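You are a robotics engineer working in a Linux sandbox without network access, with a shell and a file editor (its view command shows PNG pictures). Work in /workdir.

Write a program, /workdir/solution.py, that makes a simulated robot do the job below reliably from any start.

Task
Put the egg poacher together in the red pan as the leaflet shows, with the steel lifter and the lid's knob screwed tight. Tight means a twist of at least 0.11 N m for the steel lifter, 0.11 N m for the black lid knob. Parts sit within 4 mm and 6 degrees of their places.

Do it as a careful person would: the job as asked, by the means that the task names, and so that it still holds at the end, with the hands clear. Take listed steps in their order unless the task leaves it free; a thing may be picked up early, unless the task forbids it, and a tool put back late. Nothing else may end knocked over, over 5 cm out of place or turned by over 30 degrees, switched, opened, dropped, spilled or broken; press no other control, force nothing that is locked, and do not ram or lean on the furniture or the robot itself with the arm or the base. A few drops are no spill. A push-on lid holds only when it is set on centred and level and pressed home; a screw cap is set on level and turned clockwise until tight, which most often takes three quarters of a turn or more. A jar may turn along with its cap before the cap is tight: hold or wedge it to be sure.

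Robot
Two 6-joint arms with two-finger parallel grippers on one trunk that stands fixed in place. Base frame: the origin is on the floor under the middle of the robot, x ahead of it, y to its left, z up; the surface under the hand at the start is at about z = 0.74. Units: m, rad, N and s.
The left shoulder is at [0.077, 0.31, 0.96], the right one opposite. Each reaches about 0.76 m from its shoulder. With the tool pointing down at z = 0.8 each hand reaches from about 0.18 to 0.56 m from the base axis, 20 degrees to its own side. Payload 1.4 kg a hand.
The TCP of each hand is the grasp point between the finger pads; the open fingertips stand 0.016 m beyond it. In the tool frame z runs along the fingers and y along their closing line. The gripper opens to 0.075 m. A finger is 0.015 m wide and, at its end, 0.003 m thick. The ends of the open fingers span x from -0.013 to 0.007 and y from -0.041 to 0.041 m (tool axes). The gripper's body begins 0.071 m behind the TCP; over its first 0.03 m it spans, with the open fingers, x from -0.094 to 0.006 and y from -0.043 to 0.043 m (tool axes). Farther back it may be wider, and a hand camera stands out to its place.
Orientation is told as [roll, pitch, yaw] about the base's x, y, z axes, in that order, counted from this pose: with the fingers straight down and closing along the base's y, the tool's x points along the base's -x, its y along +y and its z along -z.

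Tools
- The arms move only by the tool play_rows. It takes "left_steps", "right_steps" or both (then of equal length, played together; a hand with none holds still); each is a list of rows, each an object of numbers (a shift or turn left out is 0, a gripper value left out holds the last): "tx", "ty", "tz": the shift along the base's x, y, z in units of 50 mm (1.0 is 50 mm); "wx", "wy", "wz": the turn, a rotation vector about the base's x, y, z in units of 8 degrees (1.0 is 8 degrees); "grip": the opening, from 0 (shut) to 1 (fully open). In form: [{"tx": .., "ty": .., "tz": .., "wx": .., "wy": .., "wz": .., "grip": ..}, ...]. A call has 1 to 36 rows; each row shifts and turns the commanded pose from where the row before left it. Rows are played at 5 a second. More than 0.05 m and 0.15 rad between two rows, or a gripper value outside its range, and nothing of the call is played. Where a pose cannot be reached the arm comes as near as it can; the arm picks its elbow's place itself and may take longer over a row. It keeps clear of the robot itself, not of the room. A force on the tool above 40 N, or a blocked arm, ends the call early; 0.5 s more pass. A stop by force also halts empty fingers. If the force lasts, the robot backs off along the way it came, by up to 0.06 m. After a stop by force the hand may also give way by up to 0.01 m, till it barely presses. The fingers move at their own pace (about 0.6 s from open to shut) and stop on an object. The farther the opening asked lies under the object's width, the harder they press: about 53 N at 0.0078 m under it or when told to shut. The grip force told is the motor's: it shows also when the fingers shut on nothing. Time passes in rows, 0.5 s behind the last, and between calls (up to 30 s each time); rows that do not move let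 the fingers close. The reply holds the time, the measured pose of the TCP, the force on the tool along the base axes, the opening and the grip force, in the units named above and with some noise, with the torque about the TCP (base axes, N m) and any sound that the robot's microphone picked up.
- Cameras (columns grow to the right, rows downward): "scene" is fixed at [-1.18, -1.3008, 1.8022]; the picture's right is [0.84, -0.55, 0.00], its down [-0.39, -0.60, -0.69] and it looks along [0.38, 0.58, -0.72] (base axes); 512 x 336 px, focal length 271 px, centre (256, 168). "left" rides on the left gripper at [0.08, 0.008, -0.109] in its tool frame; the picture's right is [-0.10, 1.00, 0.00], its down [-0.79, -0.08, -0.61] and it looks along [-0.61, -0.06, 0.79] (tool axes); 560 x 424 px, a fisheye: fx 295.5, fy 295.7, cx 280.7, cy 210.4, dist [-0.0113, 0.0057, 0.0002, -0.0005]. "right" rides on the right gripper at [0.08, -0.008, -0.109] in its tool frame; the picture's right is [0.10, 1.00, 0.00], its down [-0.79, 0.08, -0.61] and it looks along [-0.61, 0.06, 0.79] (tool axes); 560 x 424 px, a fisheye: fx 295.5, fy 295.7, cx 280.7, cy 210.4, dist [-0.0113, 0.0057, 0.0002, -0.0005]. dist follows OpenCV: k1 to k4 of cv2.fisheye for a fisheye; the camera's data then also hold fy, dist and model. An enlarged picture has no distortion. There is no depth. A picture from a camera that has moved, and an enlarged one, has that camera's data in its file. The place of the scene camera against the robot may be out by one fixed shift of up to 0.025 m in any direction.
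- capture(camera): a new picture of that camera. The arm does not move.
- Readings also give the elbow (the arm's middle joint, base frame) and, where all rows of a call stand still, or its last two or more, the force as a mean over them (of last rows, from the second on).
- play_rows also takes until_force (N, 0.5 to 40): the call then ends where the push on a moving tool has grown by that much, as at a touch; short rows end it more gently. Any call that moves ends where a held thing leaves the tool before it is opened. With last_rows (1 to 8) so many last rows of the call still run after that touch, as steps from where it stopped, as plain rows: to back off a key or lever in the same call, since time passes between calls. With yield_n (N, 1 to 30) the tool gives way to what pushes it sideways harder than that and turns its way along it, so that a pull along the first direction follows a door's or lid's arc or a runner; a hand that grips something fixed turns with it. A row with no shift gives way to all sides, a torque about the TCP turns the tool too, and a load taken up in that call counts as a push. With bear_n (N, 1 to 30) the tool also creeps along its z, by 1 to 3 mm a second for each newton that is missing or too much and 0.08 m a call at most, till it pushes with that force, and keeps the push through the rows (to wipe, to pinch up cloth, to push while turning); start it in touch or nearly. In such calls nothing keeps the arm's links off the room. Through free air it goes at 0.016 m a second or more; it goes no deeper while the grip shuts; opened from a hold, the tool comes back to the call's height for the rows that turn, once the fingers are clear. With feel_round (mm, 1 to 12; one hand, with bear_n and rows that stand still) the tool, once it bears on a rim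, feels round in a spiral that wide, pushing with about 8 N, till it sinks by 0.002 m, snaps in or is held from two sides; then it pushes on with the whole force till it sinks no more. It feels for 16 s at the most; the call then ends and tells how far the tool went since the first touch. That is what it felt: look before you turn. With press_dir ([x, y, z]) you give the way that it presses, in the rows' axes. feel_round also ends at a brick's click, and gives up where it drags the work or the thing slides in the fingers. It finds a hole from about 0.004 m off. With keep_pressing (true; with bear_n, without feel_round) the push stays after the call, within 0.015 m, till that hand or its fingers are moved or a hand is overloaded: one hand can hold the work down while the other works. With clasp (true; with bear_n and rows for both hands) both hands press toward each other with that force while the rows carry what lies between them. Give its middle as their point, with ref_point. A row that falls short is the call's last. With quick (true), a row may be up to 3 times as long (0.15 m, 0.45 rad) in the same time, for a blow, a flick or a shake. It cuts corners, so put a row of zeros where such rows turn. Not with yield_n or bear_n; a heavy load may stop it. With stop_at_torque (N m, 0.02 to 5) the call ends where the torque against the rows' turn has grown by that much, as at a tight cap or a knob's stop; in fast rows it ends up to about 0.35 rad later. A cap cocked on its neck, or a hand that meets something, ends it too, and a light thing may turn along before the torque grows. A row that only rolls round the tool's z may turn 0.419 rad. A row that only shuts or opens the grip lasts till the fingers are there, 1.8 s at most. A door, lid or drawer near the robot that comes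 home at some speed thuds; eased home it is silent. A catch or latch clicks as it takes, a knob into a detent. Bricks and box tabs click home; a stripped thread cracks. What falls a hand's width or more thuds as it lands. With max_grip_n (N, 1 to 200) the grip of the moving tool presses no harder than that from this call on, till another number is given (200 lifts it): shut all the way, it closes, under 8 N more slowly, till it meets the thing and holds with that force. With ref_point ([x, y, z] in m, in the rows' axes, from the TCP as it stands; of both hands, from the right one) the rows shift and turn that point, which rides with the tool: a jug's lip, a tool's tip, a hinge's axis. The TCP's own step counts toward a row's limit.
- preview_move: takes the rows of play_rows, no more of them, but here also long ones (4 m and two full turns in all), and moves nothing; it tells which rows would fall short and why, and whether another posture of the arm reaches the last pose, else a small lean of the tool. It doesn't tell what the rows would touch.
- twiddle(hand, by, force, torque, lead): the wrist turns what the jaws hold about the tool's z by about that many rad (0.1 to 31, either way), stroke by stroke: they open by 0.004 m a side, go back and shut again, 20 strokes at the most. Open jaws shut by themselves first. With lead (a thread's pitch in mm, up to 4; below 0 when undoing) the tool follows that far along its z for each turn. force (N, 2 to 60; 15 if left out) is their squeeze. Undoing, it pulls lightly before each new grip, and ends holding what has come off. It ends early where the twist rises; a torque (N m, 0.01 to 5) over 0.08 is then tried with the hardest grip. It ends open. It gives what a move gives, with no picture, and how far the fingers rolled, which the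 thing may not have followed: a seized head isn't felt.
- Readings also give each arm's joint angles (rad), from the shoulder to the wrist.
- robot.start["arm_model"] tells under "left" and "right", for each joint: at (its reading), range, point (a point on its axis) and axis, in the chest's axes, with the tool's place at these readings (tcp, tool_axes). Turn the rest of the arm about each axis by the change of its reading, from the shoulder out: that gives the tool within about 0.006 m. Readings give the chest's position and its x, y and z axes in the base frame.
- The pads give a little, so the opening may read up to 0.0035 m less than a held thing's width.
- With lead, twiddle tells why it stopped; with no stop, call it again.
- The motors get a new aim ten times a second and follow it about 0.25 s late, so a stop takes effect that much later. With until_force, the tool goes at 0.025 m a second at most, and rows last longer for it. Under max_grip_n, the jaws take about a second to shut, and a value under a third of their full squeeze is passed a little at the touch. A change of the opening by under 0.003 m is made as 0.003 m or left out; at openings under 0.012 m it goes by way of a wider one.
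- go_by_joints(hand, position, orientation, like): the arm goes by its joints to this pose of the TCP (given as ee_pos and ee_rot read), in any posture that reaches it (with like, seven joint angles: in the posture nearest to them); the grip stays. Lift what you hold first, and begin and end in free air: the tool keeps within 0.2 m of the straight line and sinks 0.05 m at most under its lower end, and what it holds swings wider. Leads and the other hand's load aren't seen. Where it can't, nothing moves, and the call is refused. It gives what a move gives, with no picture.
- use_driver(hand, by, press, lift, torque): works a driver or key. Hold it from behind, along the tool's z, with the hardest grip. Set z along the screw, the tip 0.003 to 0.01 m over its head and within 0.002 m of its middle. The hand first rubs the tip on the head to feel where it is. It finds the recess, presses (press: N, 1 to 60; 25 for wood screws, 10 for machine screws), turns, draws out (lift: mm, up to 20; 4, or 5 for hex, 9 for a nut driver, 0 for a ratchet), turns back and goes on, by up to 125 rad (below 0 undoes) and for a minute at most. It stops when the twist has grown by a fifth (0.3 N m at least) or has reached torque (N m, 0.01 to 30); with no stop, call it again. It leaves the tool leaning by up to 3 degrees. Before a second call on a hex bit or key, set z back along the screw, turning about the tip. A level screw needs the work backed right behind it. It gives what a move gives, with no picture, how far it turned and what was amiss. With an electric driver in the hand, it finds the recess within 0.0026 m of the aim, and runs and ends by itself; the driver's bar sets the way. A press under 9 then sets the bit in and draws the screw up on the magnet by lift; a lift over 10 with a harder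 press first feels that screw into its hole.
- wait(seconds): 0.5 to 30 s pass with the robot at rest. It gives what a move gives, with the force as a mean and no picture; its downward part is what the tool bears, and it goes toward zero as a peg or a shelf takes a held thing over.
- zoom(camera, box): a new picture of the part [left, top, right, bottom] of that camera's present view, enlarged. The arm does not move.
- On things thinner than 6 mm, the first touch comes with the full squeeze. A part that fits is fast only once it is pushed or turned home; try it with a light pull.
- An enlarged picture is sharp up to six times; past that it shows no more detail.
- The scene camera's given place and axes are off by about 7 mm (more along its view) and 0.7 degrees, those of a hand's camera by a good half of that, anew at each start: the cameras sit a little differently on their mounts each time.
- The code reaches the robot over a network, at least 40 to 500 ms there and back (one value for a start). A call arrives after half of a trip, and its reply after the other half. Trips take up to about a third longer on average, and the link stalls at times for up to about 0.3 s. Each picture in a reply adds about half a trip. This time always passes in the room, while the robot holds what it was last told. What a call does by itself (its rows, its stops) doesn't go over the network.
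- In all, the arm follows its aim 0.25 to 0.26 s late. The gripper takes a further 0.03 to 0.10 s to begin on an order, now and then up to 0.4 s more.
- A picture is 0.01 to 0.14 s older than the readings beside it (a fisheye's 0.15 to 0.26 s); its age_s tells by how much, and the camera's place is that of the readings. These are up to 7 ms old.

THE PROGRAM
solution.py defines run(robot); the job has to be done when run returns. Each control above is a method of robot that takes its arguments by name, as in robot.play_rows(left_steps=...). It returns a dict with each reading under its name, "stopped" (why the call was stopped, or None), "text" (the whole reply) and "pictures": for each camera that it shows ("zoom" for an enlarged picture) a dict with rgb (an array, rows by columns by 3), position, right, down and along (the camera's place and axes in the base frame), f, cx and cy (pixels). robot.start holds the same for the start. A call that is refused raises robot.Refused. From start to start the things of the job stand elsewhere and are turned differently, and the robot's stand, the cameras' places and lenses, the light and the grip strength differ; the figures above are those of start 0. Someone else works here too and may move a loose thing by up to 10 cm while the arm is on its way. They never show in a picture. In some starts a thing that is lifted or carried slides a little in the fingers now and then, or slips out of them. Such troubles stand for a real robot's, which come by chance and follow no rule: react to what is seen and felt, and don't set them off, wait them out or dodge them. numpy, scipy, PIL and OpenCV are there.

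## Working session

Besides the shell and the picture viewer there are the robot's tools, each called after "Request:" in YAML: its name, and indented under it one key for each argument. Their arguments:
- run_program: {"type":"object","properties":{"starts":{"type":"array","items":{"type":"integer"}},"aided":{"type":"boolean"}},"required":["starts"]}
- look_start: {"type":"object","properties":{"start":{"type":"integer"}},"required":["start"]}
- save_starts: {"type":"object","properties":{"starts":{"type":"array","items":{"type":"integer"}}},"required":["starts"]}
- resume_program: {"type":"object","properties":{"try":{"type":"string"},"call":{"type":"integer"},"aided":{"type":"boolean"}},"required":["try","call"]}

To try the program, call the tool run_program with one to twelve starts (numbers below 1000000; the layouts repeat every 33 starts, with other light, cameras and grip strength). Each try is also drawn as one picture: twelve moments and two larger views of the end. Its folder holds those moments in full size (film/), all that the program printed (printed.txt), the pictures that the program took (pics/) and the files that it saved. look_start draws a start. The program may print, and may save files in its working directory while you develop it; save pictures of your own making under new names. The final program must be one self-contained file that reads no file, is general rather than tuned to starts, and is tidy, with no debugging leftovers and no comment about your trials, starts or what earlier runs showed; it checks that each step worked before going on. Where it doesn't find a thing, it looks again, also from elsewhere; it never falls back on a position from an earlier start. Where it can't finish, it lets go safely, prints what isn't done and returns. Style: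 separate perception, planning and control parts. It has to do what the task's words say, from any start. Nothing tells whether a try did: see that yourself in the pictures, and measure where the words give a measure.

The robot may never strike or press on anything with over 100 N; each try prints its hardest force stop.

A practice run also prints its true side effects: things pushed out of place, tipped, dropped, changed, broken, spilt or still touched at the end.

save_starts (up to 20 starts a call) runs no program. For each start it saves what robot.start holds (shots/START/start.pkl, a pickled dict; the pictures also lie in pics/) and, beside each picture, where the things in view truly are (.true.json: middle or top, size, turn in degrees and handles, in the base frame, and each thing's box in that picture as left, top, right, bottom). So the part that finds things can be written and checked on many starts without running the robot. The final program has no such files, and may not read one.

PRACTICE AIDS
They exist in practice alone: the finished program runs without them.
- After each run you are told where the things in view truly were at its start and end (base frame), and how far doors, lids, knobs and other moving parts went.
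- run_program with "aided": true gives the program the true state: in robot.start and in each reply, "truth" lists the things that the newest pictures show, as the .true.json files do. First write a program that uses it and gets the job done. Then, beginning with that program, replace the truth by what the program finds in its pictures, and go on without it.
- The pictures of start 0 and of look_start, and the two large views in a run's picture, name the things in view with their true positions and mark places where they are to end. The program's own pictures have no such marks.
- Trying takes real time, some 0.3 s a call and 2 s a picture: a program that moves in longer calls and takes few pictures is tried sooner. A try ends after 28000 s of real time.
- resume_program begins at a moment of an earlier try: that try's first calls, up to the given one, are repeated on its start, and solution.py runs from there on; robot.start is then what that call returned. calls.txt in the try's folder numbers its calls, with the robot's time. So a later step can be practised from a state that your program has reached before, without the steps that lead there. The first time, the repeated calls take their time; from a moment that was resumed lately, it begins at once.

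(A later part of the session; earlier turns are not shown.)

View /workdir/v/a.png

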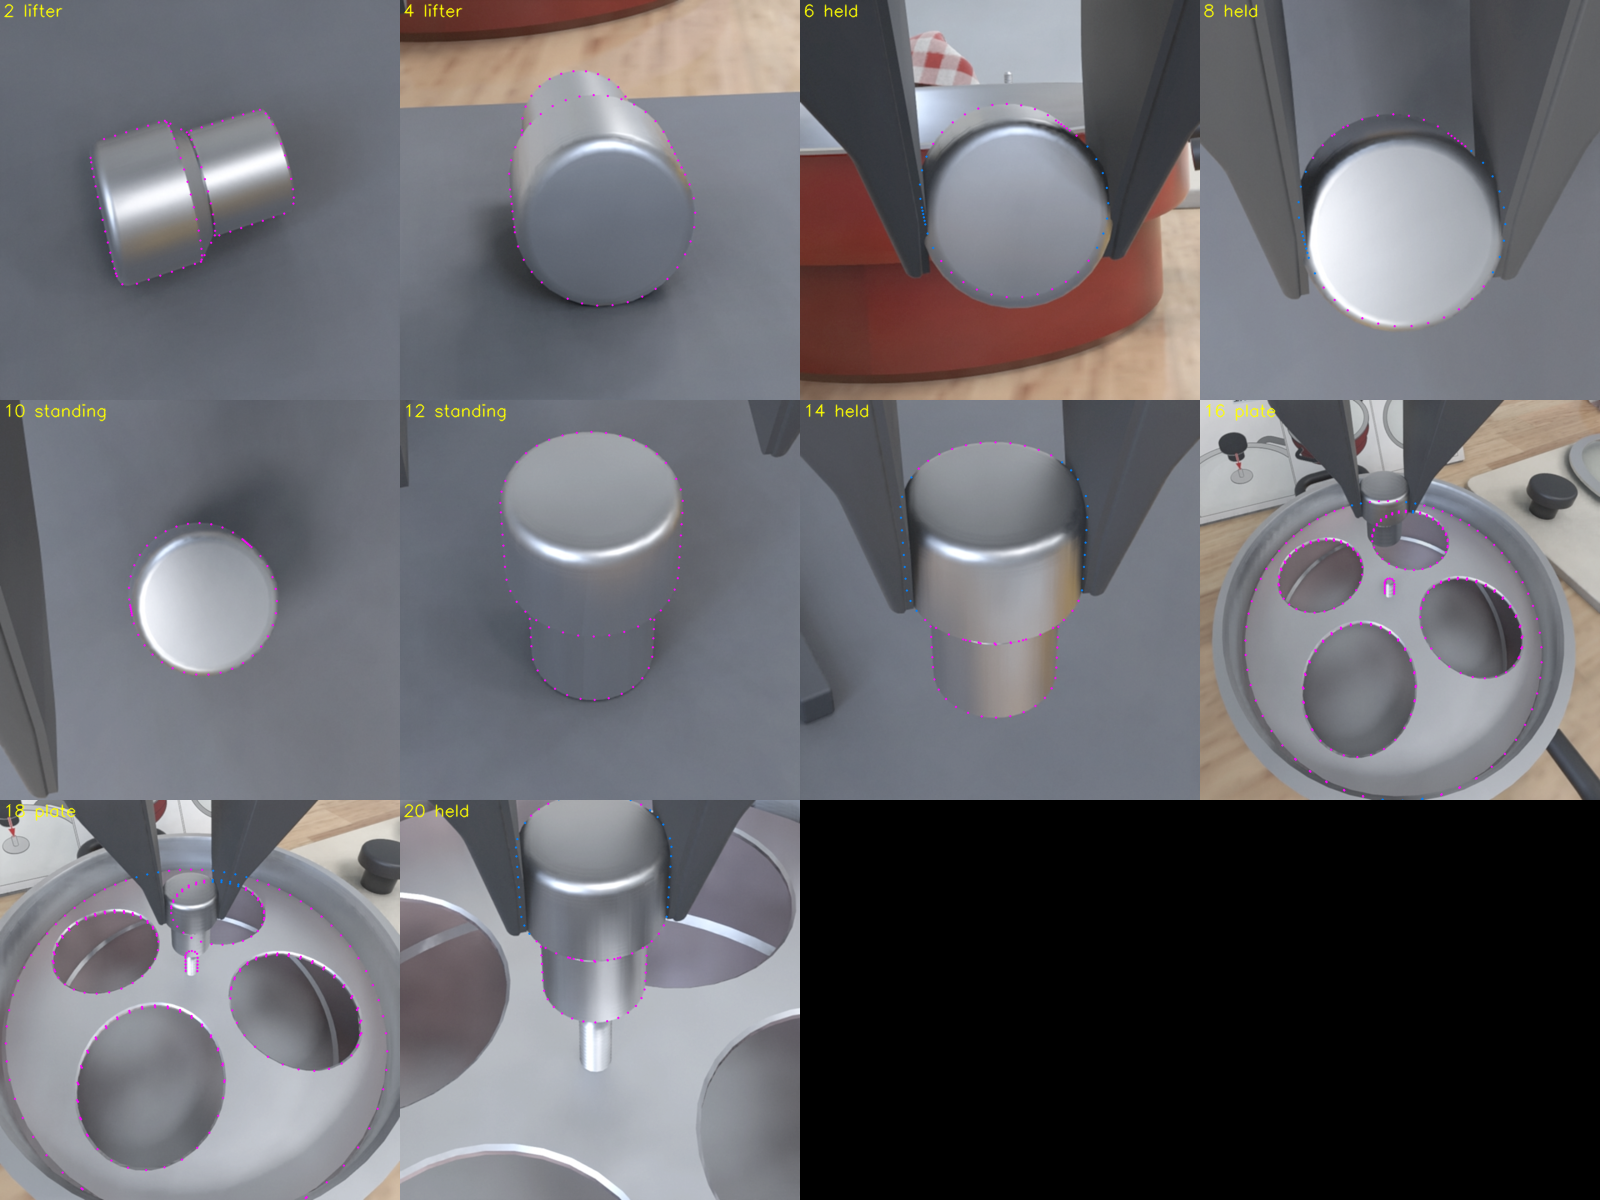

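```bash
cd /workdir; ls; ls src e runs; wc -l src/*.py dev.py; cat mk.sh
```

```text
R.pkl
__pycache__
ba.py
ba2.py
cal0.pkl
cal1.pkl
cal2.pkl
dev.py
e
fit.py
fit2.py
kin.py
kin0.py
lib.py
m.py
mk.sh
mont.py
pics
ref.pkl
runs
sh.py
shots
solution.py
src
src_old
start0
t1.py
t10.py
t2.py
t3.py
t4.py
t5.py
t6.py
t7.py
t8.py
t9.py
tab.py
v
e:
e1.py
e2.py
e3.py
e4.py
e5.py

runs:
003_start0
004_start0
005_start14
006_start0
006_start1
006_start2
007_start0
008_start0
009_start0
010_start0
011_start0
012_start0
013_start0
014_start0

src:
a_geometry.py
b_parts.py
b_shapes.py
c_view.py
d_fit.py
g_control.py
  196 src/a_geometry.py
  140 src/b_parts.py
   39 src/b_shapes.py
  249 src/c_view.py
   90 src/d_fit.py
   97 src/g_control.py
   68 dev.py
  879 total
#!/bin/bash
# mk.sh script.py [run] : dev solution, with the STATE of a run
{ cat /workdir/src/*.py /workdir/dev.py; [ -n "$2" ] && grep STATE /workdir/runs/$2*/log.txt | tail -1 | sed 's/^STATE /STATE=/'; cat $1; } > /workdir/solution.py; python3 -m py_compile /workdir/solution.py
```

```bash
cd /workdir; cat src/a_geometry.py src/b_parts.py src/b_shapes.py
```

```text
"""Assembles the egg poacher: plate, lifter, four cups, lid and knob, in the leaflet's order.

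The file has four parts: geometry (arms and parts), perception, planning and control,
followed by the job that ties them together. Lengths are in metres and angles in radians,
unless a name or a comment says otherwise. A pose is a 4 x 4 matrix in the base frame; most
functions also take arrays of poses.
"""
import itertools
from dataclasses import dataclass, field

import cv2
import numpy as np
from scipy import ndimage, sparse
from scipy.spatial.transform import Rotation

# ======================================================================================
# Geometry
# ======================================================================================

MM = 1e-3
DEG = np.pi / 180
X, Y, Z = np.eye(3)
SIDES = ("left", "right")
TABLE_Z = 0.74


def shift(vectors):
    vectors = np.asarray(vectors, float)
    poses = np.tile(np.eye(4), vectors.shape[:-1] + (1, 1))
    poses[..., :3, 3] = vectors
    return poses


def rotate(vectors):
    """The turns given by rotation vectors."""
    poses = shift(np.zeros(np.shape(vectors)))
    matrices = Rotation.from_rotvec(np.reshape(vectors, (-1, 3))).as_matrix()
    poses[..., :3, :3] = matrices.reshape(poses.shape[:-2] + (3, 3))
    return poses


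def spin(axis, angles):
    return rotate(np.multiply.outer(angles, axis))


def place_of(pose):
    return pose[..., :3, 3]


def axis_of(pose):
    return pose[..., :3, 2]


def inverse(pose):
    return np.linalg.inv(pose)


def transform(pose, points):
    return points @ np.swapaxes(pose[..., :3, :3], -1, -2) + pose[..., None, :3, 3]


def nudged(pose, step):
    """The pose shifted by step[:3] and turned about its own origin by step[3:]."""
    centre = place_of(pose)
    return shift(centre + step[..., :3]) @ rotate(step[..., 3:]) @ shift(-centre) @ pose


def difference(pose, reference):
    """The step that takes the reference to the pose."""
    turn = pose[..., :3, :3] @ np.swapaxes(reference[..., :3, :3], -1, -2)
    vectors = Rotation.from_matrix(turn.reshape(-1, 3, 3)).as_rotvec().reshape(turn.shape[:-1])
    return np.concatenate([place_of(pose) - place_of(reference), vectors], -1)


def length(vectors):
    return np.linalg.norm(vectors, axis=-1)


def unit(vectors):
    return vectors / (length(vectors)[..., None] + 1e-12)


def wrap(angle, period=2 * np.pi):
    return (angle + period / 2) % period - period / 2


def heading(vector):
    return np.arctan2(vector[..., 1], vector[..., 0])


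def yaw_of(pose):
    return heading(pose[..., :3, 0])


def tilt(pose):
    return np.arccos(np.clip(pose[..., 2, 2], -1, 1))


def apart(a, b):
    """The level distance between two poses."""
    return length(a[..., :2, 3] - b[..., :2, 3])


def around(count):
    return np.arange(count) * 2 * np.pi / count


def circle(angles):
    return np.stack([np.cos(angles), np.sin(angles), np.zeros_like(angles)], -1)


def lattice(*axes):
    """All combinations of the values, one to a row."""
    return np.stack(np.meshgrid(*axes, indexing="ij"), -1).reshape(-1, len(axes)).astype(float)


# ---- The arms ------------------------------------------------------------------------

TOOL_DOWN = np.diag([-1.0, 1.0, -1.0, 1.0])
ARM_BASE = {"left": np.array([0.06, 0.3, 0.96]), "right": np.array([0.06, -0.3, 0.96])}
SHOULDER, UPPER_ARM, FOREARM, WRIST = 0.02, 0.264, np.array([-0.06, 0, 0.245]), 0.074
TCP_FROM_WRIST = np.array([0.044, 0, 0.1664])
JOINT_LOW = np.array([-2.583, -1.535, 0.45, -1.535, -1.535, -2.059])
JOINT_HIGH = np.array([2.583, 2.059, 3.054, 1.535, 1.535, 2.059])
FULL_OPENING = 0.075


def tool_pose(position, yaw=0.0, pitch=0.0):
    """The hand pointing down, leant by pitch so that the fingers point toward the yaw."""
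    return shift(position) @ spin(Z, yaw) @ spin(-Y, pitch) @ TOOL_DOWN


def forward(side, q):
    offsets = (ARM_BASE[side], SHOULDER * X, UPPER_ARM * Z, FOREARM, WRIST * Z, 0 * Z)
    pose = np.eye(4)
    for k, (offset, axis) in enumerate(zip(offsets, (Z, Y, Y, Y, X, Z))):
        pose = pose @ shift(offset) @ spin(axis, q[..., k])
    return pose @ shift(TCP_FROM_WRIST)


def joints_for(side, pose):
    """The elbow-up joint angles of a tool pose; the arm is stretched out where it is too short."""
    wrist = place_of(pose) - pose[..., :3, :3] @ TCP_FROM_WRIST - ARM_BASE[side]
    swing = heading(wrist)
    cos, sin = np.cos(swing)[..., None], np.sin(swing)[..., None]
    ahead = cos * pose[..., 0, :3] + sin * pose[..., 1, :3]
    across = cos * pose[..., 1, :3] - sin * pose[..., 0, :3]
    lean = -np.arcsin(np.clip(across[..., 2], -1, 1))
    pitch = np.arctan2(ahead[..., 2], pose[..., 2, 2]) % (2 * np.pi)
    roll = np.arctan2(across[..., 0], across[..., 1])
    out = length(wrist[..., :2]) - SHOULDER - WRIST * np.sin(pitch)
    rise = wrist[..., 2] - WRIST * np.cos(pitch)
    forearm = length(FOREARM)
    cosine = (out ** 2 + rise ** 2 - UPPER_ARM ** 2 - forearm ** 2) / (2 * UPPER_ARM * forearm)
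    bend = np.arccos(np.clip(cosine, -1, 1))
    shoulder = np.arctan2(out, rise) - np.arctan2(forearm * np.sin(bend), UPPER_ARM + forearm * np.cos(bend))
    elbow = bend + np.arctan2(-FOREARM[0], FOREARM[2])
    return np.stack([swing, shoulder, elbow, pitch - shoulder - elbow, lean, roll], -1)


def leeway(q):
    """How far the joints stand from their nearest limit; below zero, the pose is out of reach."""
    return np.minimum(q - JOINT_LOW, JOINT_HIGH - q).min(-1)


class ArmModel:
    """Relates one arm's readings to where its hand and its camera truly are.

    The errors are six joint offsets, a step of the camera on its mount, and the rise, roll
    and pitch of the arm's base.
    """

    USUAL = np.array([0, 0.7, 0, 0, 0, 0, 0, 0, 0, 0, 0, 0, 0, 0, -0.7]) * DEG
    SPREAD = np.r_[np.array([2, 0.6, 0.7, 2, 2, 2]) * DEG, [5 * MM] * 3, [0.4 * DEG] * 3,
                   1 * MM, 0.15 * DEG, 0.3 * DEG]
    SAG = np.array([0, 0, 0, 0.018, 0, 0])  # how far the wrist droops under the hand held level

    def __init__(self, side, given_mount, errors=USUAL):
        self.side, self.given_mount, self.errors = side, given_mount, errors
        self.mount = nudged(given_mount, errors[6:12])
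        base = shift(ARM_BASE[side])
        self.base = nudged(base, np.r_[0, 0, errors[12:], 0]) @ inverse(base)

    def _bias(self, q):
        return self.errors[:6] + self.SAG * np.sin(q[..., 1:4].sum(-1, keepdims=True))

    def tool(self, q):
        """The true tool pose at the read joint angles q."""
        return self.base @ forward(self.side, q + self._bias(q))

    def joints(self, pose):
        """The read joint angles that put the tool at a true pose."""
        q = joints_for(self.side, inverse(self.base) @ pose)
        return q - self._bias(q - self.errors[:6])


# ---- The hand ------------------------------------------------------------------------

# A finger's sections along the tool's z, in mm: z, its two edges in x, and its thickness.
FINGER = np.array([(16, 7.7, -7.3, 1.8), (-9, 7.7, -24, 6), (-40, 7.7, -46, 18),
                   (-55, 7.7, -92, 25), (-71, 7.7, -94, 25)])


def hand_hulls(opening):
    """Convex bodies that cover what the hand's own camera sees of it, in the tool frame."""
    hulls = [lattice((-94, -40, 9), (-45, 0, 45), (-64, -100)) * MM,
             lattice((-72, -40, -12), (-32, 0, 32), (-90, -170)) * MM]
    for sign, k in itertools.product((1, -1), range(len(FINGER) - 1)):
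        corners = [lattice((near, far), (0, thick), (z,)) for z, near, far, thick in FINGER[k:k + 2]]
        hulls.append((np.vstack(corners) * MM + [0, opening / 2, 0]) * [1, sign, 1])
    return hulls


# ---- Shapes, all given in mm ---------------------------------------------------------

SHARP, ROUND, UNSEEN = 2, 1, 0  # how a corner of a profile shows in a picture


def spaced(a, b, spacing):
    """Evenly spaced points between a and b."""
    count = max(1, round(length(b - a) / spacing))
    return a + (np.arange(count)[:, None] + 0.5) / count * (b - a)


class Lathe:
    """A solid of revolution about z; its profile of (r, z, kind) runs counterclockwise."""

    def __init__(self, profile, spacing, pose=np.eye(4)):
        self.pose, self.spacing = pose, spacing * MM
        self.corners, self.kinds = np.array(profile)[:, :2] * MM, np.array(profile)[:, 2]
        self.normals = unit(np.diff(self.corners, axis=0))[:, ::-1] * [1, -1]
        self.levels = (self.normals * self.corners[1:]).sum(1)
        rings = [(k, a) for k, (r, _) in enumerate(self.corners) if self.kinds[k] != UNSEEN
                 for a in around(int(max(12, 2 * np.pi * r / self.spacing)))]
        self.ring, self.ring_angle = np.array([k for k, _ in rings], int), np.array([a for _, a in rings])

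    def edges(self, eye):
        """The creases and the silhouette for an eye: points and the directions of the edges there."""
        outward = circle(self.ring_angle)
        points = [outward * self.corners[self.ring, :1] + Z * self.corners[self.ring, 1:]]
        facing = np.c_[outward @ eye, np.full(len(outward), eye[2])] @ self.normals.T > self.levels
        before, after = (facing[np.arange(len(facing)), np.clip(self.ring - k, 0, len(self.levels) - 1)] for k in (1, 0))
        shown = (before != after) | (self.kinds[self.ring] == SHARP) & before
        points, tangents = [points[0][shown]], [np.cross(Z, outward[shown])]
        for k, (normal, level) in enumerate(zip(self.normals, self.levels)):
            reach = normal[0] * length(eye[:2])
            if reach > abs(level - normal[1] * eye[2]) and length(self.corners[k + 1] - self.corners[k]) > 2 * MM:
                for side in circle(heading(eye) + np.array([-1, 1]) * np.arccos((level - normal[1] * eye[2]) / reach)):
                    a, b = self.corners[k:k + 2] @ np.array([side, Z])
                    points.append(spaced(a, b, self.spacing))
                    tangents.append(np.tile(unit(b - a), (len(points[-1]), 1)))
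        return np.vstack(points), np.vstack(tangents)

    def hides(self, points, eye):
        """Whether the solid stands between each point and the eye."""
        ray, (across, up) = unit(eye - points), self.normals.T
        rest, slope = self.levels - up * points[:, 2:], up * ray[:, 2:]
        a = across ** 2 * (ray[:, :2] ** 2).sum(1, keepdims=True) - slope ** 2 + 1e-12
        b = across ** 2 * (ray[:, :2] * points[:, :2]).sum(1, keepdims=True) + rest * slope
        c = across ** 2 * (points[:, :2] ** 2).sum(1, keepdims=True) - rest ** 2
        distance = (np.multiply.outer([-1, 1], np.sqrt(np.maximum(b * b - a * c, 0))) - b) / a
        hit = points[:, None] + distance[..., None] * ray[:, None]
        hit = np.stack([length(hit[..., :2]), hit[..., 2]], -1)
        on_face = length(hit - self.corners[1:]) + length(hit - self.corners[:-1]) \
            < length(np.diff(self.corners, axis=0)) + 1e-6
        return (on_face & (distance > 1.5 * MM)).any((0, 2))

    def surface(self, spacing):
        profile = np.vstack([np.r_[[a], spaced(a, b, spacing)] for a, b in zip(self.corners, self.corners[1:])])
        return np.vstack([r * circle(around(int(2 * np.pi * r / spacing) + 3)) + z * Z for r, z in profile])


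class Block:
    """A box between two corners; its edges are left out so far from their ends."""

    def __init__(self, low, high, spacing, rounding=0.0, pose=np.eye(4)):
        self.low, self.high, self.pose = np.array(low) * MM, np.array(high) * MM, pose
        corners = lattice(*zip(self.low, self.high))
        lines = [(a, b, unit(b - a) * rounding * MM) for a, b in itertools.combinations(corners, 2)
                 if (a != b).sum() == 1 and length(b - a) > 2 * rounding * MM]
        points = [spaced(a + inset, b - inset, spacing * MM) for a, b, inset in lines]
        self.points = np.vstack(points)
        self.tangents = np.repeat([unit(b - a) for a, b, _ in lines], [len(p) for p in points], axis=0)

    def edges(self, eye):
        return self.points, self.tangents

    def hides(self, points, eye):
        ray = unit(eye - points) + 1e-9
        bounds = np.array([self.low - points, self.high - points]) / ray
        return bounds.max(0).min(1) > np.maximum(bounds.min(0).max(1), 0) + 0.5 * MM

    def surface(self, spacing):
        axes = [np.linspace(a, b, int((b - a) / spacing) + 2) for a, b in zip(self.low, self.high)]
        return np.vstack([lattice(*[axis[[0, -1]] if i == k else axis for i, axis in enumerate(axes)])
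                          for k in range(3)])


def rod(a, b, radius, spacing):
    a, b = np.array(a) * MM, np.array(b) * MM
    pose = shift(a) @ spin(Z, heading(b - a)) @ spin(Y, np.pi / 2)
    return Lathe([(0, 0, UNSEEN), (radius, 0, UNSEEN), (radius, length(b - a) / MM, UNSEEN)], spacing, pose)


class Shape:
    """A thing's shape as a set of solids. Its origin is the middle of its underside."""

    def __init__(self, name, solids):
        self.name, self.solids = name, solids
        self.cloud = self.surface(2 * MM)
        self.middle = np.array([0, 0, self.cloud[:, 2].max() / 2])
        self.radius = length(self.cloud - self.middle).max()

    def surface(self, spacing):
        return np.vstack([transform(solid.pose, solid.surface(spacing)) for solid in self.solids])

    def hides(self, pose, points, eye):
        hidden = np.zeros(len(points), bool)
        for solid in self.solids:
            local = transform(inverse(pose @ solid.pose), np.r_[points, [eye]])
            hidden |= solid.hides(local[:-1], local[-1])
        return hidden

    def outline(self, pose, eye):
        """The edges that an eye sees of the thing at a pose: points and directions."""
        points, tangents = [], []
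        for solid in self.solids:
            whole = pose @ solid.pose
            own_points, own_tangents = solid.edges(transform(inverse(whole), eye[None])[0])
            points.append(transform(whole, own_points))
            tangents.append(own_tangents @ whole[:3, :3].T)
        points, tangents = np.vstack(points), np.vstack(tangents)
        shown = ~self.hides(pose, points, eye)
        return points[shown], tangents[shown]


def stud(foot, top):
    return Lathe([(3, foot, ROUND), (3, top - 1, ROUND), (2.2, top, ROUND), (0, top, UNSEEN)], 2.5)


def pan_handle(end):
    bars = (((97, 30), (113, 30)), ((122, 19), (122, -19)), ((97, -30), (113, -30)))
    return [rod((end * a[0], a[1], 54.7), (end * b[0], b[1], 54.7), 4.8, 4) for a, b in bars]


LEDGE, RIM, PLATE_TOP, FLANGE, LID_LIP, LID_TOP = np.array([39.5, 67.5, 1.6, 27, 6.5, 29]) * MM
STUD_LENGTH = 14.4 * MM
HOLES = circle(around(4) + np.pi / 4) * 50.1 * MM

PAN = Shape("pan", [
    Lathe([(0, 0, UNSEEN), (80.7, 1, ROUND), (82.7, 3, ROUND), (82.7, 36.6, UNSEEN), (92.3, 36.6, ROUND),
           (96, 66.5, SHARP), (95.5, 67.5, UNSEEN), (91.5, 67.5, SHARP), (89.8, 39.5, UNSEEN),
           (80.2, 39.5, SHARP), (80.2, 2.4, UNSEEN), (0, 2.4, UNSEEN)], 9),
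    *pan_handle(1), *pan_handle(-1)])
PLATE = Shape("cup plate", [
    Lathe([(82, 0, UNSEEN), (88.6, 0, ROUND), (88.6, 1.6, SHARP), (82, 1.6, UNSEEN)], 8), stud(1.6, 16),
    *(Lathe([(34, 1.6, UNSEEN), (29, 1.6, SHARP), (29, 0, ROUND), (34, 0, UNSEEN)], 6, shift(hole))
      for hole in HOLES)])
LIFTER = Shape("steel lifter", [
    Lathe([(0, 0, UNSEEN), (8.4, 0, SHARP), (9, 0.6, ROUND), (9, 15.5, SHARP), (12, 19, SHARP), (12, 32, ROUND),
           (11.4, 33.4, ROUND), (10, 34, ROUND), (0, 34, UNSEEN)], 2)])
CUP = Shape("cup", [
    Lathe([(0, 0, UNSEEN), (20.1, 0, ROUND), (22.1, 2, ROUND), (29, 27, UNSEEN), (32.5, 27, ROUND),
           (32.5, 29, SHARP), (26.4, 29, SHARP), (20, 2, UNSEEN), (0, 2, UNSEEN)], 4),
    Block((27.6, -7.8, 29), (30.5, 7.8, 45.6), 1.6, 1.6)])
LID = Shape("glass lid", [
    Lathe([(85, 0, UNSEEN), (88, 0, ROUND), (88, 6.5, UNSEEN), (97, 6.5, ROUND), (97, 9.4, SHARP),
           (85.3, 11, SHARP), (85, 0, UNSEEN)], 8),
    Lathe([(0, 27, UNSEEN), (16.1, 27, UNSEEN), (16.1, 29, SHARP), (0, 29, UNSEEN)], 3), stud(29, 43.4)])
KNOB = Shape("lid knob", [
    Lathe([(0, 0, UNSEEN), (11.3, 0, ROUND), (11.9, 0.6, ROUND), (11.9, 21.7, UNSEEN), (19.5, 21.7, ROUND),
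           (20, 22.2, ROUND), (20, 31.4, ROUND), (19.2, 33.2, ROUND), (17.4, 34, ROUND), (0, 34, UNSEEN)], 2.5)])
BOARD = Shape("board", [Block((-150, -150, 0), (150, 150, 10), 12, 20)])
```

```bash
cd /workdir; cat src/c_view.py src/d_fit.py src/g_control.py
```

```text
# ======================================================================================
# Perception
# ======================================================================================

def sample(image, uv):
    """Bilinear samples of an image at an array of pixel positions."""
    flat = np.asarray(uv, np.float32).reshape(-1, 2)
    padded = np.zeros((-(-len(flat) // 1024) * 1024, 2), np.float32)
    padded[:len(flat)] = flat
    values = cv2.remap(image, padded.reshape(-1, 1024, 2), None, cv2.INTER_LINEAR)
    return values.reshape(len(padded), -1)[:len(flat)].reshape(np.shape(uv)[:-1] + image.shape[2:])


def blur(image, sigma):
    return cv2.GaussianBlur(image, (0, 0), sigma)


def given_pose(picture):
    axes = np.array([picture["right"], picture["down"], picture["along"]]).T
    return shift(picture["position"]) @ rotate(Rotation.from_matrix(axes).as_rotvec())


class View:
    """A hand camera's picture, with the true pose of the camera and what the hand hides."""

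    def __init__(self, picture, model, opening):
        self.picture, self.side, self.opening = picture, model.side, opening
        self.rgb = picture["rgb"].astype(np.float32)
        self.f, self._blurred = picture["f"], {}
        self.focal = np.array([picture["f"], picture.get("fy", picture["f"])])
        self.centre = np.array([picture["cx"], picture["cy"]])
        self.lens = picture["dist"] if picture.get("model") == "fisheye" else None
        read_tool = given_pose(picture) @ inverse(model.given_mount)
        self.q = joints_for(self.side, read_tool)
        self.place(model)

    def place(self, model, pose=None):
        self.pose = model.tool(self.q) @ model.mount if pose is None else pose
        self.tool = self.pose @ inverse(model.mount)
        self.eye = self.pose[:3, 3]
        self.free = self._free_mask()

    def blurred(self, sigma):
        sigma = 1.4 ** round(np.log(max(sigma, 0.7)) / np.log(1.4))
        if sigma not in self._blurred:
            self._blurred[sigma] = blur(self.rgb, sigma)
        return self._blurred[sigma]

    def _bend(self, angle):
        return 1 + np.polyval(np.r_[self.lens[::-1], 0], angle ** 2)

    def project(self, points, pose=None):
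        pose = self.pose if pose is None else pose
        local = (points - pose[:3, 3]) @ pose[:3, :3]
        if self.lens is None:
            scale = 1 / np.maximum(local[..., 2], 1e-4)
        else:
            radius = np.hypot(local[..., 0], local[..., 1]) + 1e-12
            angle = np.arctan2(radius, local[..., 2])
            scale = angle * self._bend(angle) / radius
        return self.centre + self.focal * local[..., :2] * scale[..., None]

    def local_rays(self, uv):
        xy = (uv - self.centre) / self.focal
        if self.lens is None:
            return unit(np.concatenate([xy, np.ones_like(xy[..., :1])], -1))
        bent = angle = np.linalg.norm(xy, axis=-1, keepdims=True)
        for _ in range(4):
            angle = bent / self._bend(angle)
        return np.concatenate([unit(xy) * np.sin(angle), np.cos(angle)], -1)

    def on_level(self, uv, z):
        """Where the rays through these pixels meet the level z."""
        rays = self.local_rays(np.asarray(uv, float)) @ self.pose[:3, :3].T
        return self.eye + rays * (z - self.eye[2]) / np.minimum(rays[..., 2:], -1e-3)

    def edge_pixels(self, points, tangents, pose=None):
        """Where an outline's points fall in the picture, and its normals there."""
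        uv = self.project(points, pose)
        along = unit(self.project(points + 1e-4 * tangents, pose) - uv)
        return uv, along[..., ::-1] * [-1, 1]

    def hide(self, mask, points):
        """Clears the picture of a convex body in a mask."""
        hull = cv2.convexHull(np.int32(np.clip(self.project(points), -3000, 3000)))
        cv2.fillConvexPoly(mask, hull, 0)

    def _free_mask(self):
        mask = np.ones(self.rgb.shape[:2], np.uint8)
        for hull in hand_hulls(self.opening):
            self.hide(mask, transform(self.tool, hull))
        if self.lens is not None:
            rows, columns = np.indices(mask.shape)
            mask[np.hypot(columns - self.centre[0], rows - self.centre[1]) > 1.04 * self.f] = 0
        size = 2 * int(max(2, self.f / 250)) + 1
        return cv2.erode(mask, np.ones((size, size)), borderValue=0).astype(np.float32)

    def sees(self, points):
        return sample(self.free, self.project(points)) > 0.99


def level_grid(z, step, x_range=(0.12, 0.86), y_range=(-0.66, 0.8)):
    """The points of a map of the table, with x along its rows and y along its columns."""
    x, y = np.meshgrid(np.arange(*x_range, step), np.arange(*y_range, step), indexing="ij")
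    return np.stack([x, y, np.full_like(x, z)], -1)


def top_view(view, grid, farthest=0.6):
    """The picture laid onto a level grid, and where it is valid."""
    uv = view.project(grid)
    near = np.linalg.norm(grid - view.eye, axis=-1) < farthest
    return sample(view.rgb, uv), (sample(view.free, uv) > 0.99) & near


def strongest_edges(profile, offsets):
    """The offset and height of the peak in each row of edge strengths."""
    best = np.clip(profile.argmax(1), 1, len(offsets) - 2)
    before, peak, after = (profile[np.arange(len(best)), best + k] for k in (-1, 0, 1))
    fraction = 0.5 * (after - before) / np.maximum(2 * peak - before - after, 1e-9)
    return offsets[best] + np.clip(fraction, -1, 1) * (offsets[1] - offsets[0]), peak


def jacobian(function, x, step=1e-5):
    value = function(x)
    return np.stack([(function(x + step * e) - value) / step for e in np.eye(len(x))], -1)


# ---- Calibration: the readings are some degrees off, anew at each start ---------------

def finger_edges(views, model):
    """Finds the open fingers' outline in the mean of one camera's pictures.

    Returns the outline's points in the tool frame, their pixels and the normals there.
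    """
    half = 500 * views[0].opening
    lines = (((-8.7, 0, 14), (-35.05, 0, -25)), ((7.7, 5.3, -6), (7.7, 1.73, 14)),
             ((7.7, 17.8, -40), (7.7, 6.16, -12)))
    points, tangents = [], []
    for sign, (a, b) in itertools.product((1, -1), lines):
        a, b = ((np.array(p) + [0, half, 0]) * [1, sign, 1] * MM for p in (a, b))
        points += list(np.linspace(a, b, 14)[1:-1])
        tangents += [unit(b - a) * sign] * 12
    points, tangents, view = np.array(points), np.array(tangents), views[0]
    grey = np.mean([v.rgb for v in views], axis=(0, 3))
    soft = blur(np.log(grey + 10), 1.5)
    _, normals = view.edge_pixels(points, tangents, model.mount)
    shifts = np.array(list(itertools.product(np.arange(-16, 16.1) * MM, repeat=3)))
    uv = view.project(points - shifts[:, None], model.mount)
    contrast = sample(soft, uv + 2 * normals) - sample(soft, uv - 2 * normals)
    uv = uv[np.clip(contrast, -0.3, 0.3).mean(1).argmax()]
    offsets = np.arange(-4, 4.1, 0.5)
    line = uv[:, None] + offsets[:, None] * normals[:, None]
    sharp = blur(grey, 0.8)
    rise = sample(sharp, line + normals[:, None]) - sample(sharp, line - normals[:, None])
    return points, uv + strongest_edges(rise, offsets)[0][:, None] * normals, normals


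def grain_features(view):
    """SIFT features of the table's wood grain: their places, descriptors and rays."""
    step = 1.25 * MM
    x, y = view.eye[:2]
    grid = level_grid(TABLE_Z, step, (0.14, 0.9), (y - 0.45, y + 0.45))
    image, valid = top_view(view, grid, 0.55)
    red, green, blue = np.moveaxis(blur(image, 1.5) + 1, -1, 0)
    valid &= (red > 1.08 * green) & (red < 1.6 * green) & (green > 1.1 * blue) & (green < 1.8 * blue)
    mask = cv2.erode(valid.astype(np.uint8), np.ones((7, 7)))
    grey, weight = image.mean(-1), mask.astype(np.float32)
    grain = blur(grey, 0.7) * (blur(weight, 8) + 1e-6) / (blur(grey * weight, 8) + 1e-3) - 1
    grain = np.clip(128 + 700 * grain * weight, 0, 255).astype(np.uint8)
    sift = cv2.SIFT_create(1500, contrastThreshold=0.01)
    found = {k.pt: k for k in sift.detect(grain, cv2.erode(mask, np.ones((5, 5))))}
    keys, descriptors = sift.compute(grain, [cv2.KeyPoint(*k.pt, k.size, 0) for k in found.values()])
    places = grid[0, 0] + np.array([(k.pt[1], k.pt[0], 0) for k in keys]).reshape(-1, 3) * step
    return places[:, :2], descriptors, view.local_rays(view.project(places))


def grain_matches(views):
    """Spots of the table seen in two pictures: the pictures' numbers and the two rays."""
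    features, numbers, rays = [grain_features(v) for v in views], [], []
    for i, j in itertools.combinations(range(len(views)), 2):
        (xy_i, sift_i, rays_i), (xy_j, sift_j, rays_j) = features[i], features[j]
        if min(len(xy_i), len(xy_j)) < 20:
            continue
        pairs = np.array([(a.queryIdx, a.trainIdx) for a, b in cv2.BFMatcher().knnMatch(sift_i, sift_j, 2)
                          if a.distance < 0.8 * b.distance], int).reshape(-1, 2)
        pairs = pairs[np.linalg.norm(xy_i[pairs[:, 0]] - xy_j[pairs[:, 1]], axis=1) < 0.12]
        if len(pairs) < 12:
            continue
        _, agree = cv2.findHomography(xy_i[pairs[:, 0]], xy_j[pairs[:, 1]], cv2.RANSAC, 1.5 * MM)
        pairs = pairs[agree[:, 0] > 0]
        if len(pairs) >= 12:
            for a, b in pairs[::1 + len(pairs) // 80]:
                numbers.append((i, j))
                rays.append((rays_i[a], rays_j[b]))
    return np.array(numbers, int).reshape(-1, 2), np.array(rays).reshape(-1, 2, 3)


def calibrate(views, models):
    """Fits each arm's joint offsets and camera mount, and each picture's pose.

    The wood grain has to agree between all pictures, and the fingers have to lie where the
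    camera sees them. Returns the new arm models and the median misfit on the table.
    """
    numbers, rays = grain_matches(views)
    own = {s: [i for i, v in enumerate(views) if v.side == s] for s in SIDES}
    fingers = {s: finger_edges([views[i] for i in own[s]], models[s]) for s in SIDES}
    play = np.repeat([0.6 * MM, 0.1 * DEG], 3)
    poses, joints = np.array([v.pose for v in views]), np.array([v.q for v in views])
    errors, count = np.array([models[s].errors for s in SIDES]), len(views)
    size = 6 * count + errors.size

    def spots(step):
        moved = nudged(poses, step)[numbers]
        world = np.einsum("nkij,nkj->nki", moved[..., :3, :3], rays)
        return moved[..., :2, 3] + world[..., :2] * (TABLE_Z - moved[..., 2:3, 3]) / world[..., 2:]

    def arm_misfit(side, error):
        model = ArmModel(side, models[side].given_mount, error)
        points, uv, normals = fingers[side]
        outline = ((views[own[side][0]].project(points, model.mount) - uv) * normals).sum(1)
        cameras = difference(poses[own[side]], model.tool(joints[own[side]]) @ model.mount)
        return np.r_[(cameras / play).ravel(), (error - model.USUAL) / model.SPREAD, outline / 0.3]

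    for tolerance in np.geomspace(40 * MM, 0.8 * MM, 14).tolist() + [0.8 * MM] * 4:
        gaps = -np.diff(spots(np.zeros(6)), axis=1)[:, 0]
        weight = 1 / (1.5 * MM) / np.sqrt(1 + (gaps ** 2).sum(1) / tolerance ** 2)
        slopes = jacobian(spots, np.zeros(6)) * np.array([1, -1])[:, None, None] * weight[:, None, None, None]
        rows = np.broadcast_to(2 * np.arange(len(gaps))[:, None, None, None] + np.arange(2)[:, None], slopes.shape)
        columns = np.broadcast_to(6 * numbers[:, :, None, None] + np.arange(6), slopes.shape)
        table = sparse.csr_matrix((slopes.ravel(), (rows.ravel(), columns.ravel())), (gaps.size, size))
        normal, pull = (table.T @ table).toarray(), table.T @ (gaps * weight[:, None]).ravel()
        for k, side in enumerate(SIDES):
            misfit = arm_misfit(side, errors[k])
            block = np.zeros((len(misfit), size))
            block[:, 6 * count + 15 * k:][:, :15] = jacobian(lambda e: arm_misfit(side, e), errors[k])
            for row, i in enumerate(own[side]):
                block[6 * row:6 * row + 6, 6 * i:6 * i + 6] = np.diag(1 / play)
            trust, edge = np.ones(len(misfit)), slice(-len(fingers[side][0]), None)
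            trust[edge] /= 1 + (misfit[edge] * 0.5 * MM / tolerance) ** 2
            normal, pull = normal + block.T * trust @ block, pull + block.T * trust @ misfit
        step = -np.linalg.solve(normal, pull)
        poses = nudged(poses, step[:6 * count].reshape(-1, 6))
        errors = errors + step[6 * count:].reshape(2, -1)
    fitted = {s: ArmModel(s, models[s].given_mount, e) for s, e in zip(SIDES, errors)}
    for view, pose in zip(views, poses):
        view.place(fitted[view.side], pose)
    return fitted, np.median(np.linalg.norm(gaps, axis=1)) if len(gaps) > 200 else np.inf


# ---- Fitting a shape's outline to the edges in pictures ------------------------------

def edges_near(view, points, tangents, reach):
    """Searches a picture across an outline, up to the reach to either side.

    Returns the directions of search, and for each point the offsets and the worth (0 to 1)
    of its best edges.
    """
    across = unit(np.cross(tangents, points - view.eye))
    pixel = np.median(length(points - view.eye)) / view.f
    step = max(reach / 16, 0.7 * pixel)
    count = int(max(4, reach / step)) + 2
    offsets = np.arange(-count, count + 1) * step
    uv = view.project(points)
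    normal = (view.project(points + step * across) - uv) / step
    along = unit(normal)[:, ::-1] * [-1, 1] * (2 * step / pixel)
    strips = uv[:, None] + offsets[:, None] * normal[:, None] + np.multiply.outer([-1, 0, 1], along)[:, :, None]
    colour = sample(view.blurred(0.8 * step / pixel), strips)
    mean = colour.mean(0)
    strength = length(mean[:, 2:] - mean[:, :-2]) - 0.4 * length(colour[2] - colour[0])[:, 1:-1]
    before, here, after = strength[:, :-2], strength[:, 1:-1], strength[:, 2:]
    contrast = np.maximum(here, 0) / (length(mean[:, 2:-2]) + 60)
    worth = contrast ** 2 / (contrast ** 2 + 0.025 ** 2) * (here > before) * (here >= after)
    places = offsets[2:-2] + 0.5 * step * (after - before) / np.maximum(2 * here - before - after, 1e-6)
    best = np.argsort(-worth, axis=1)[:, :4]
    return across, np.take_along_axis(places, best, 1), np.take_along_axis(worth, best, 1), step


class Evidence:
    """The edges near a shape's outline in some pictures, as a function of a small step of its pose."""

    def __init__(self, shape, pose, views, reach, others=()):
        self.centre, found = transform(pose, shape.middle[None])[0], []
        for view in views:
            points, tangents = shape.outline(pose, view.eye)
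            seen = view.sees(points)
            for other in others:
                seen &= ~other.shape.hides(other.pose, points, view.eye)
            if seen.sum() >= 8:
                across, places, worth, step = edges_near(view, points[seen], tangents[seen], reach)
                slopes = np.c_[across, np.cross(points[seen] - self.centre, across)]
                slack = np.hypot(1.3 * step, (0.15 if len(views) == 1 else 0.6) * MM)
                found.append((slopes / slack, places / slack, worth))
        found = found or [(np.zeros((1, 6)), np.zeros((1, 4)), np.zeros((1, 4)))]
        self.slopes, self.places, self.worth = (np.vstack(column) for column in zip(*found))

    def matches(self, steps, stride=1):
        misses = self.places[::stride].astype(np.float32) - (steps @ self.slopes[::stride].T).astype(np.float32)[..., None]
        return self.worth[::stride].astype(np.float32) * np.exp(-0.5 * misses ** 2)

    def score(self, steps, stride=1):
        return self.matches(steps, stride).max(-1).mean(-1)

    def search(self, spread):
        """The best step among random ones, drawn ever closer round the best."""
        random, centre, width = np.random.default_rng(0), np.zeros(6), spread
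        for _ in range(4):
            steps = np.r_[[centre], centre + width * random.normal(size=(400, 6))]
            merit = self.score(steps, 1 + len(self.slopes) // 200) - 0.004 * ((steps / spread) ** 2).sum(1)
            centre, width = steps[merit.argmax()], 0.55 * width
        return centre

    def refine(self, step, offset, spread):
        """Weighted least squares from a step, held by a prior from which the pose is already offset."""
        rows = np.arange(len(self.slopes))
        for _ in range(6):
            matches = self.matches(step)
            best = matches.argmax(1)
            weighted = self.slopes.T * matches[rows, best] * 40 / len(rows)
            step = np.linalg.solve(weighted @ self.slopes + np.diag(spread ** -2.0),
                                   weighted @ self.places[rows, best] - offset / spread ** 2)
        return step


def fit(shape, pose, views, spread, others=(), reaches=(12 * MM, 4 * MM, 1.5 * MM)):
    """The pose near a given one that best lays the shape's outline on the pictures' edges.

    The spread tells how far off the given pose may be. Returns the pose and the share of the
    outline that was found.
    """
    total = np.zeros(6)
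    for reach in reaches:
        evidence = Evidence(shape, pose, views, reach, others)
        limit = np.repeat([0.4 * reach, 0.4 * reach / shape.radius], 3)
        step = evidence.refine(evidence.search(np.minimum(spread, limit)), total, spread)
        pose = shift(evidence.centre + step[:3]) @ rotate(step[3:]) @ shift(-evidence.centre) @ pose
        total += step
    return pose, evidence.score(step) * min(1, len(evidence.slopes) / 30)


# ======================================================================================
# Control
# ======================================================================================

ROW_KEYS = ("tx", "ty", "tz", "wx", "wy", "wz")
ROW_UNITS = np.repeat([0.05, 8 * DEG], 3)
ROWS_IN_A_CALL = 36


class Hand:
    """One arm with its gripper and camera, told where the tool is truly to go."""

    def __init__(self, robot, side):
        self.robot, self.side, self.reply = robot, side, robot.start
        self.model = ArmModel(side, inverse(self.read_pose) @ given_pose(robot.start["pictures"][side]))

    def reading(self, name):
        return np.array(self.reply[f"{self.side}_{name}"], float)

    @property
    def read_pose(self):
        turn = Rotation.from_euler("xyz", self.reading("ee_rot")).as_rotvec()
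        return shift(self.reading("ee_pos")) @ rotate(turn) @ TOOL_DOWN

    @property
    def q(self):
        return joints_for(self.side, self.read_pose)

    @property
    def pose(self):
        return self.model.tool(self.q)

    @property
    def opening(self):
        return float(self.reading("grip_width"))

    @property
    def force(self):
        return self.reading("ft_force")

    def play(self, rows, **options):
        """Plays rows, and tells whether all of them were played."""
        self.reply = self.robot.play_rows(**{f"{self.side}_steps": rows}, **options)
        return not self.reply["stopped"] and not any("out of reach" in key for key in self.reply)

    def step(self, steps, opening=None, rest=1, **options):
        """Takes steps of the pose, a row for each, and rests for some rows."""
        rows = [dict(zip(ROW_KEYS, row)) for row in (np.asarray(steps) / ROW_UNITS).tolist()] + [{}] * rest
        if opening is not None:
            rows[0] = dict(rows[0], grip=opening / FULL_OPENING)
        return all(self.play(rows[k:k + ROWS_IN_A_CALL], **options) for k in range(0, len(rows), ROWS_IN_A_CALL))

    def follow(self, path, pace=0.04, **options):
        """Goes along a finely divided path of joint angles, easing in and out; pace is the longest row."""
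        poses = forward(self.side, path)
        steps = difference(poses[1:], poses[:-1])
        effort = np.maximum(length(steps[:, :3]) / pace, length(steps[:, 3:]) / min(0.13, 8 * pace))
        progress = np.r_[0, np.cumsum(effort + 1e-9)]
        count = int(progress[-1]) + 3
        speeds = np.minimum(np.minimum(np.arange(count), np.arange(count)[::-1]) + 1, 3)
        marks = np.r_[0, np.cumsum(speeds)] / speeds.sum() * progress[-1]
        poses = forward(self.side, np.stack([np.interp(marks, progress, joint) for joint in path.T], -1))
        return self.step(difference(poses[1:], poses[:-1]), **options)

    def travel(self, pose, **options):
        return self.follow(np.linspace(self.q, self.model.joints(pose), 40), **options)

    def glide(self, pose, pace=0.01, **options):
        """Goes to a pose in a straight line."""
        steps = np.linspace(0, difference(pose, self.pose), 20)
        return self.follow(self.model.joints(nudged(self.pose, steps)), pace, **options)

    def settle(self, pose, within=0.5 * MM):
        """Makes up for friction and sag till the tool rests at the pose; False if it bears on something."""
        for _ in range(8):
            miss = difference(pose, self.pose)
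            level, height, turn = length(miss[:2]) > within, abs(miss[2]) > 2 * within, length(miss[3:]) > 0.6 * DEG
            if not (level or height or turn) or length(self.force) > 6:
                break
            self.step([np.clip(miss * np.repeat([level, height, turn], [2, 1, 3]), -0.02, 0.02)])
        return length(self.force) < 6

    def open_to(self, opening):
        self.play([{"grip": opening / FULL_OPENING}])

    def squeeze(self, force):
        self.play([{"grip": 0.0}, {}, {}], max_grip_n=force)

    def capture(self):
        reply = self.robot.capture(camera=self.side)
        return View(reply["pictures"][self.side], self.model, self.opening)

    def zoom(self, box):
        reply = self.robot.zoom(camera=self.side, box=[int(edge) for edge in box])
        return View(reply["pictures"]["zoom"], self.model, self.opening)
```

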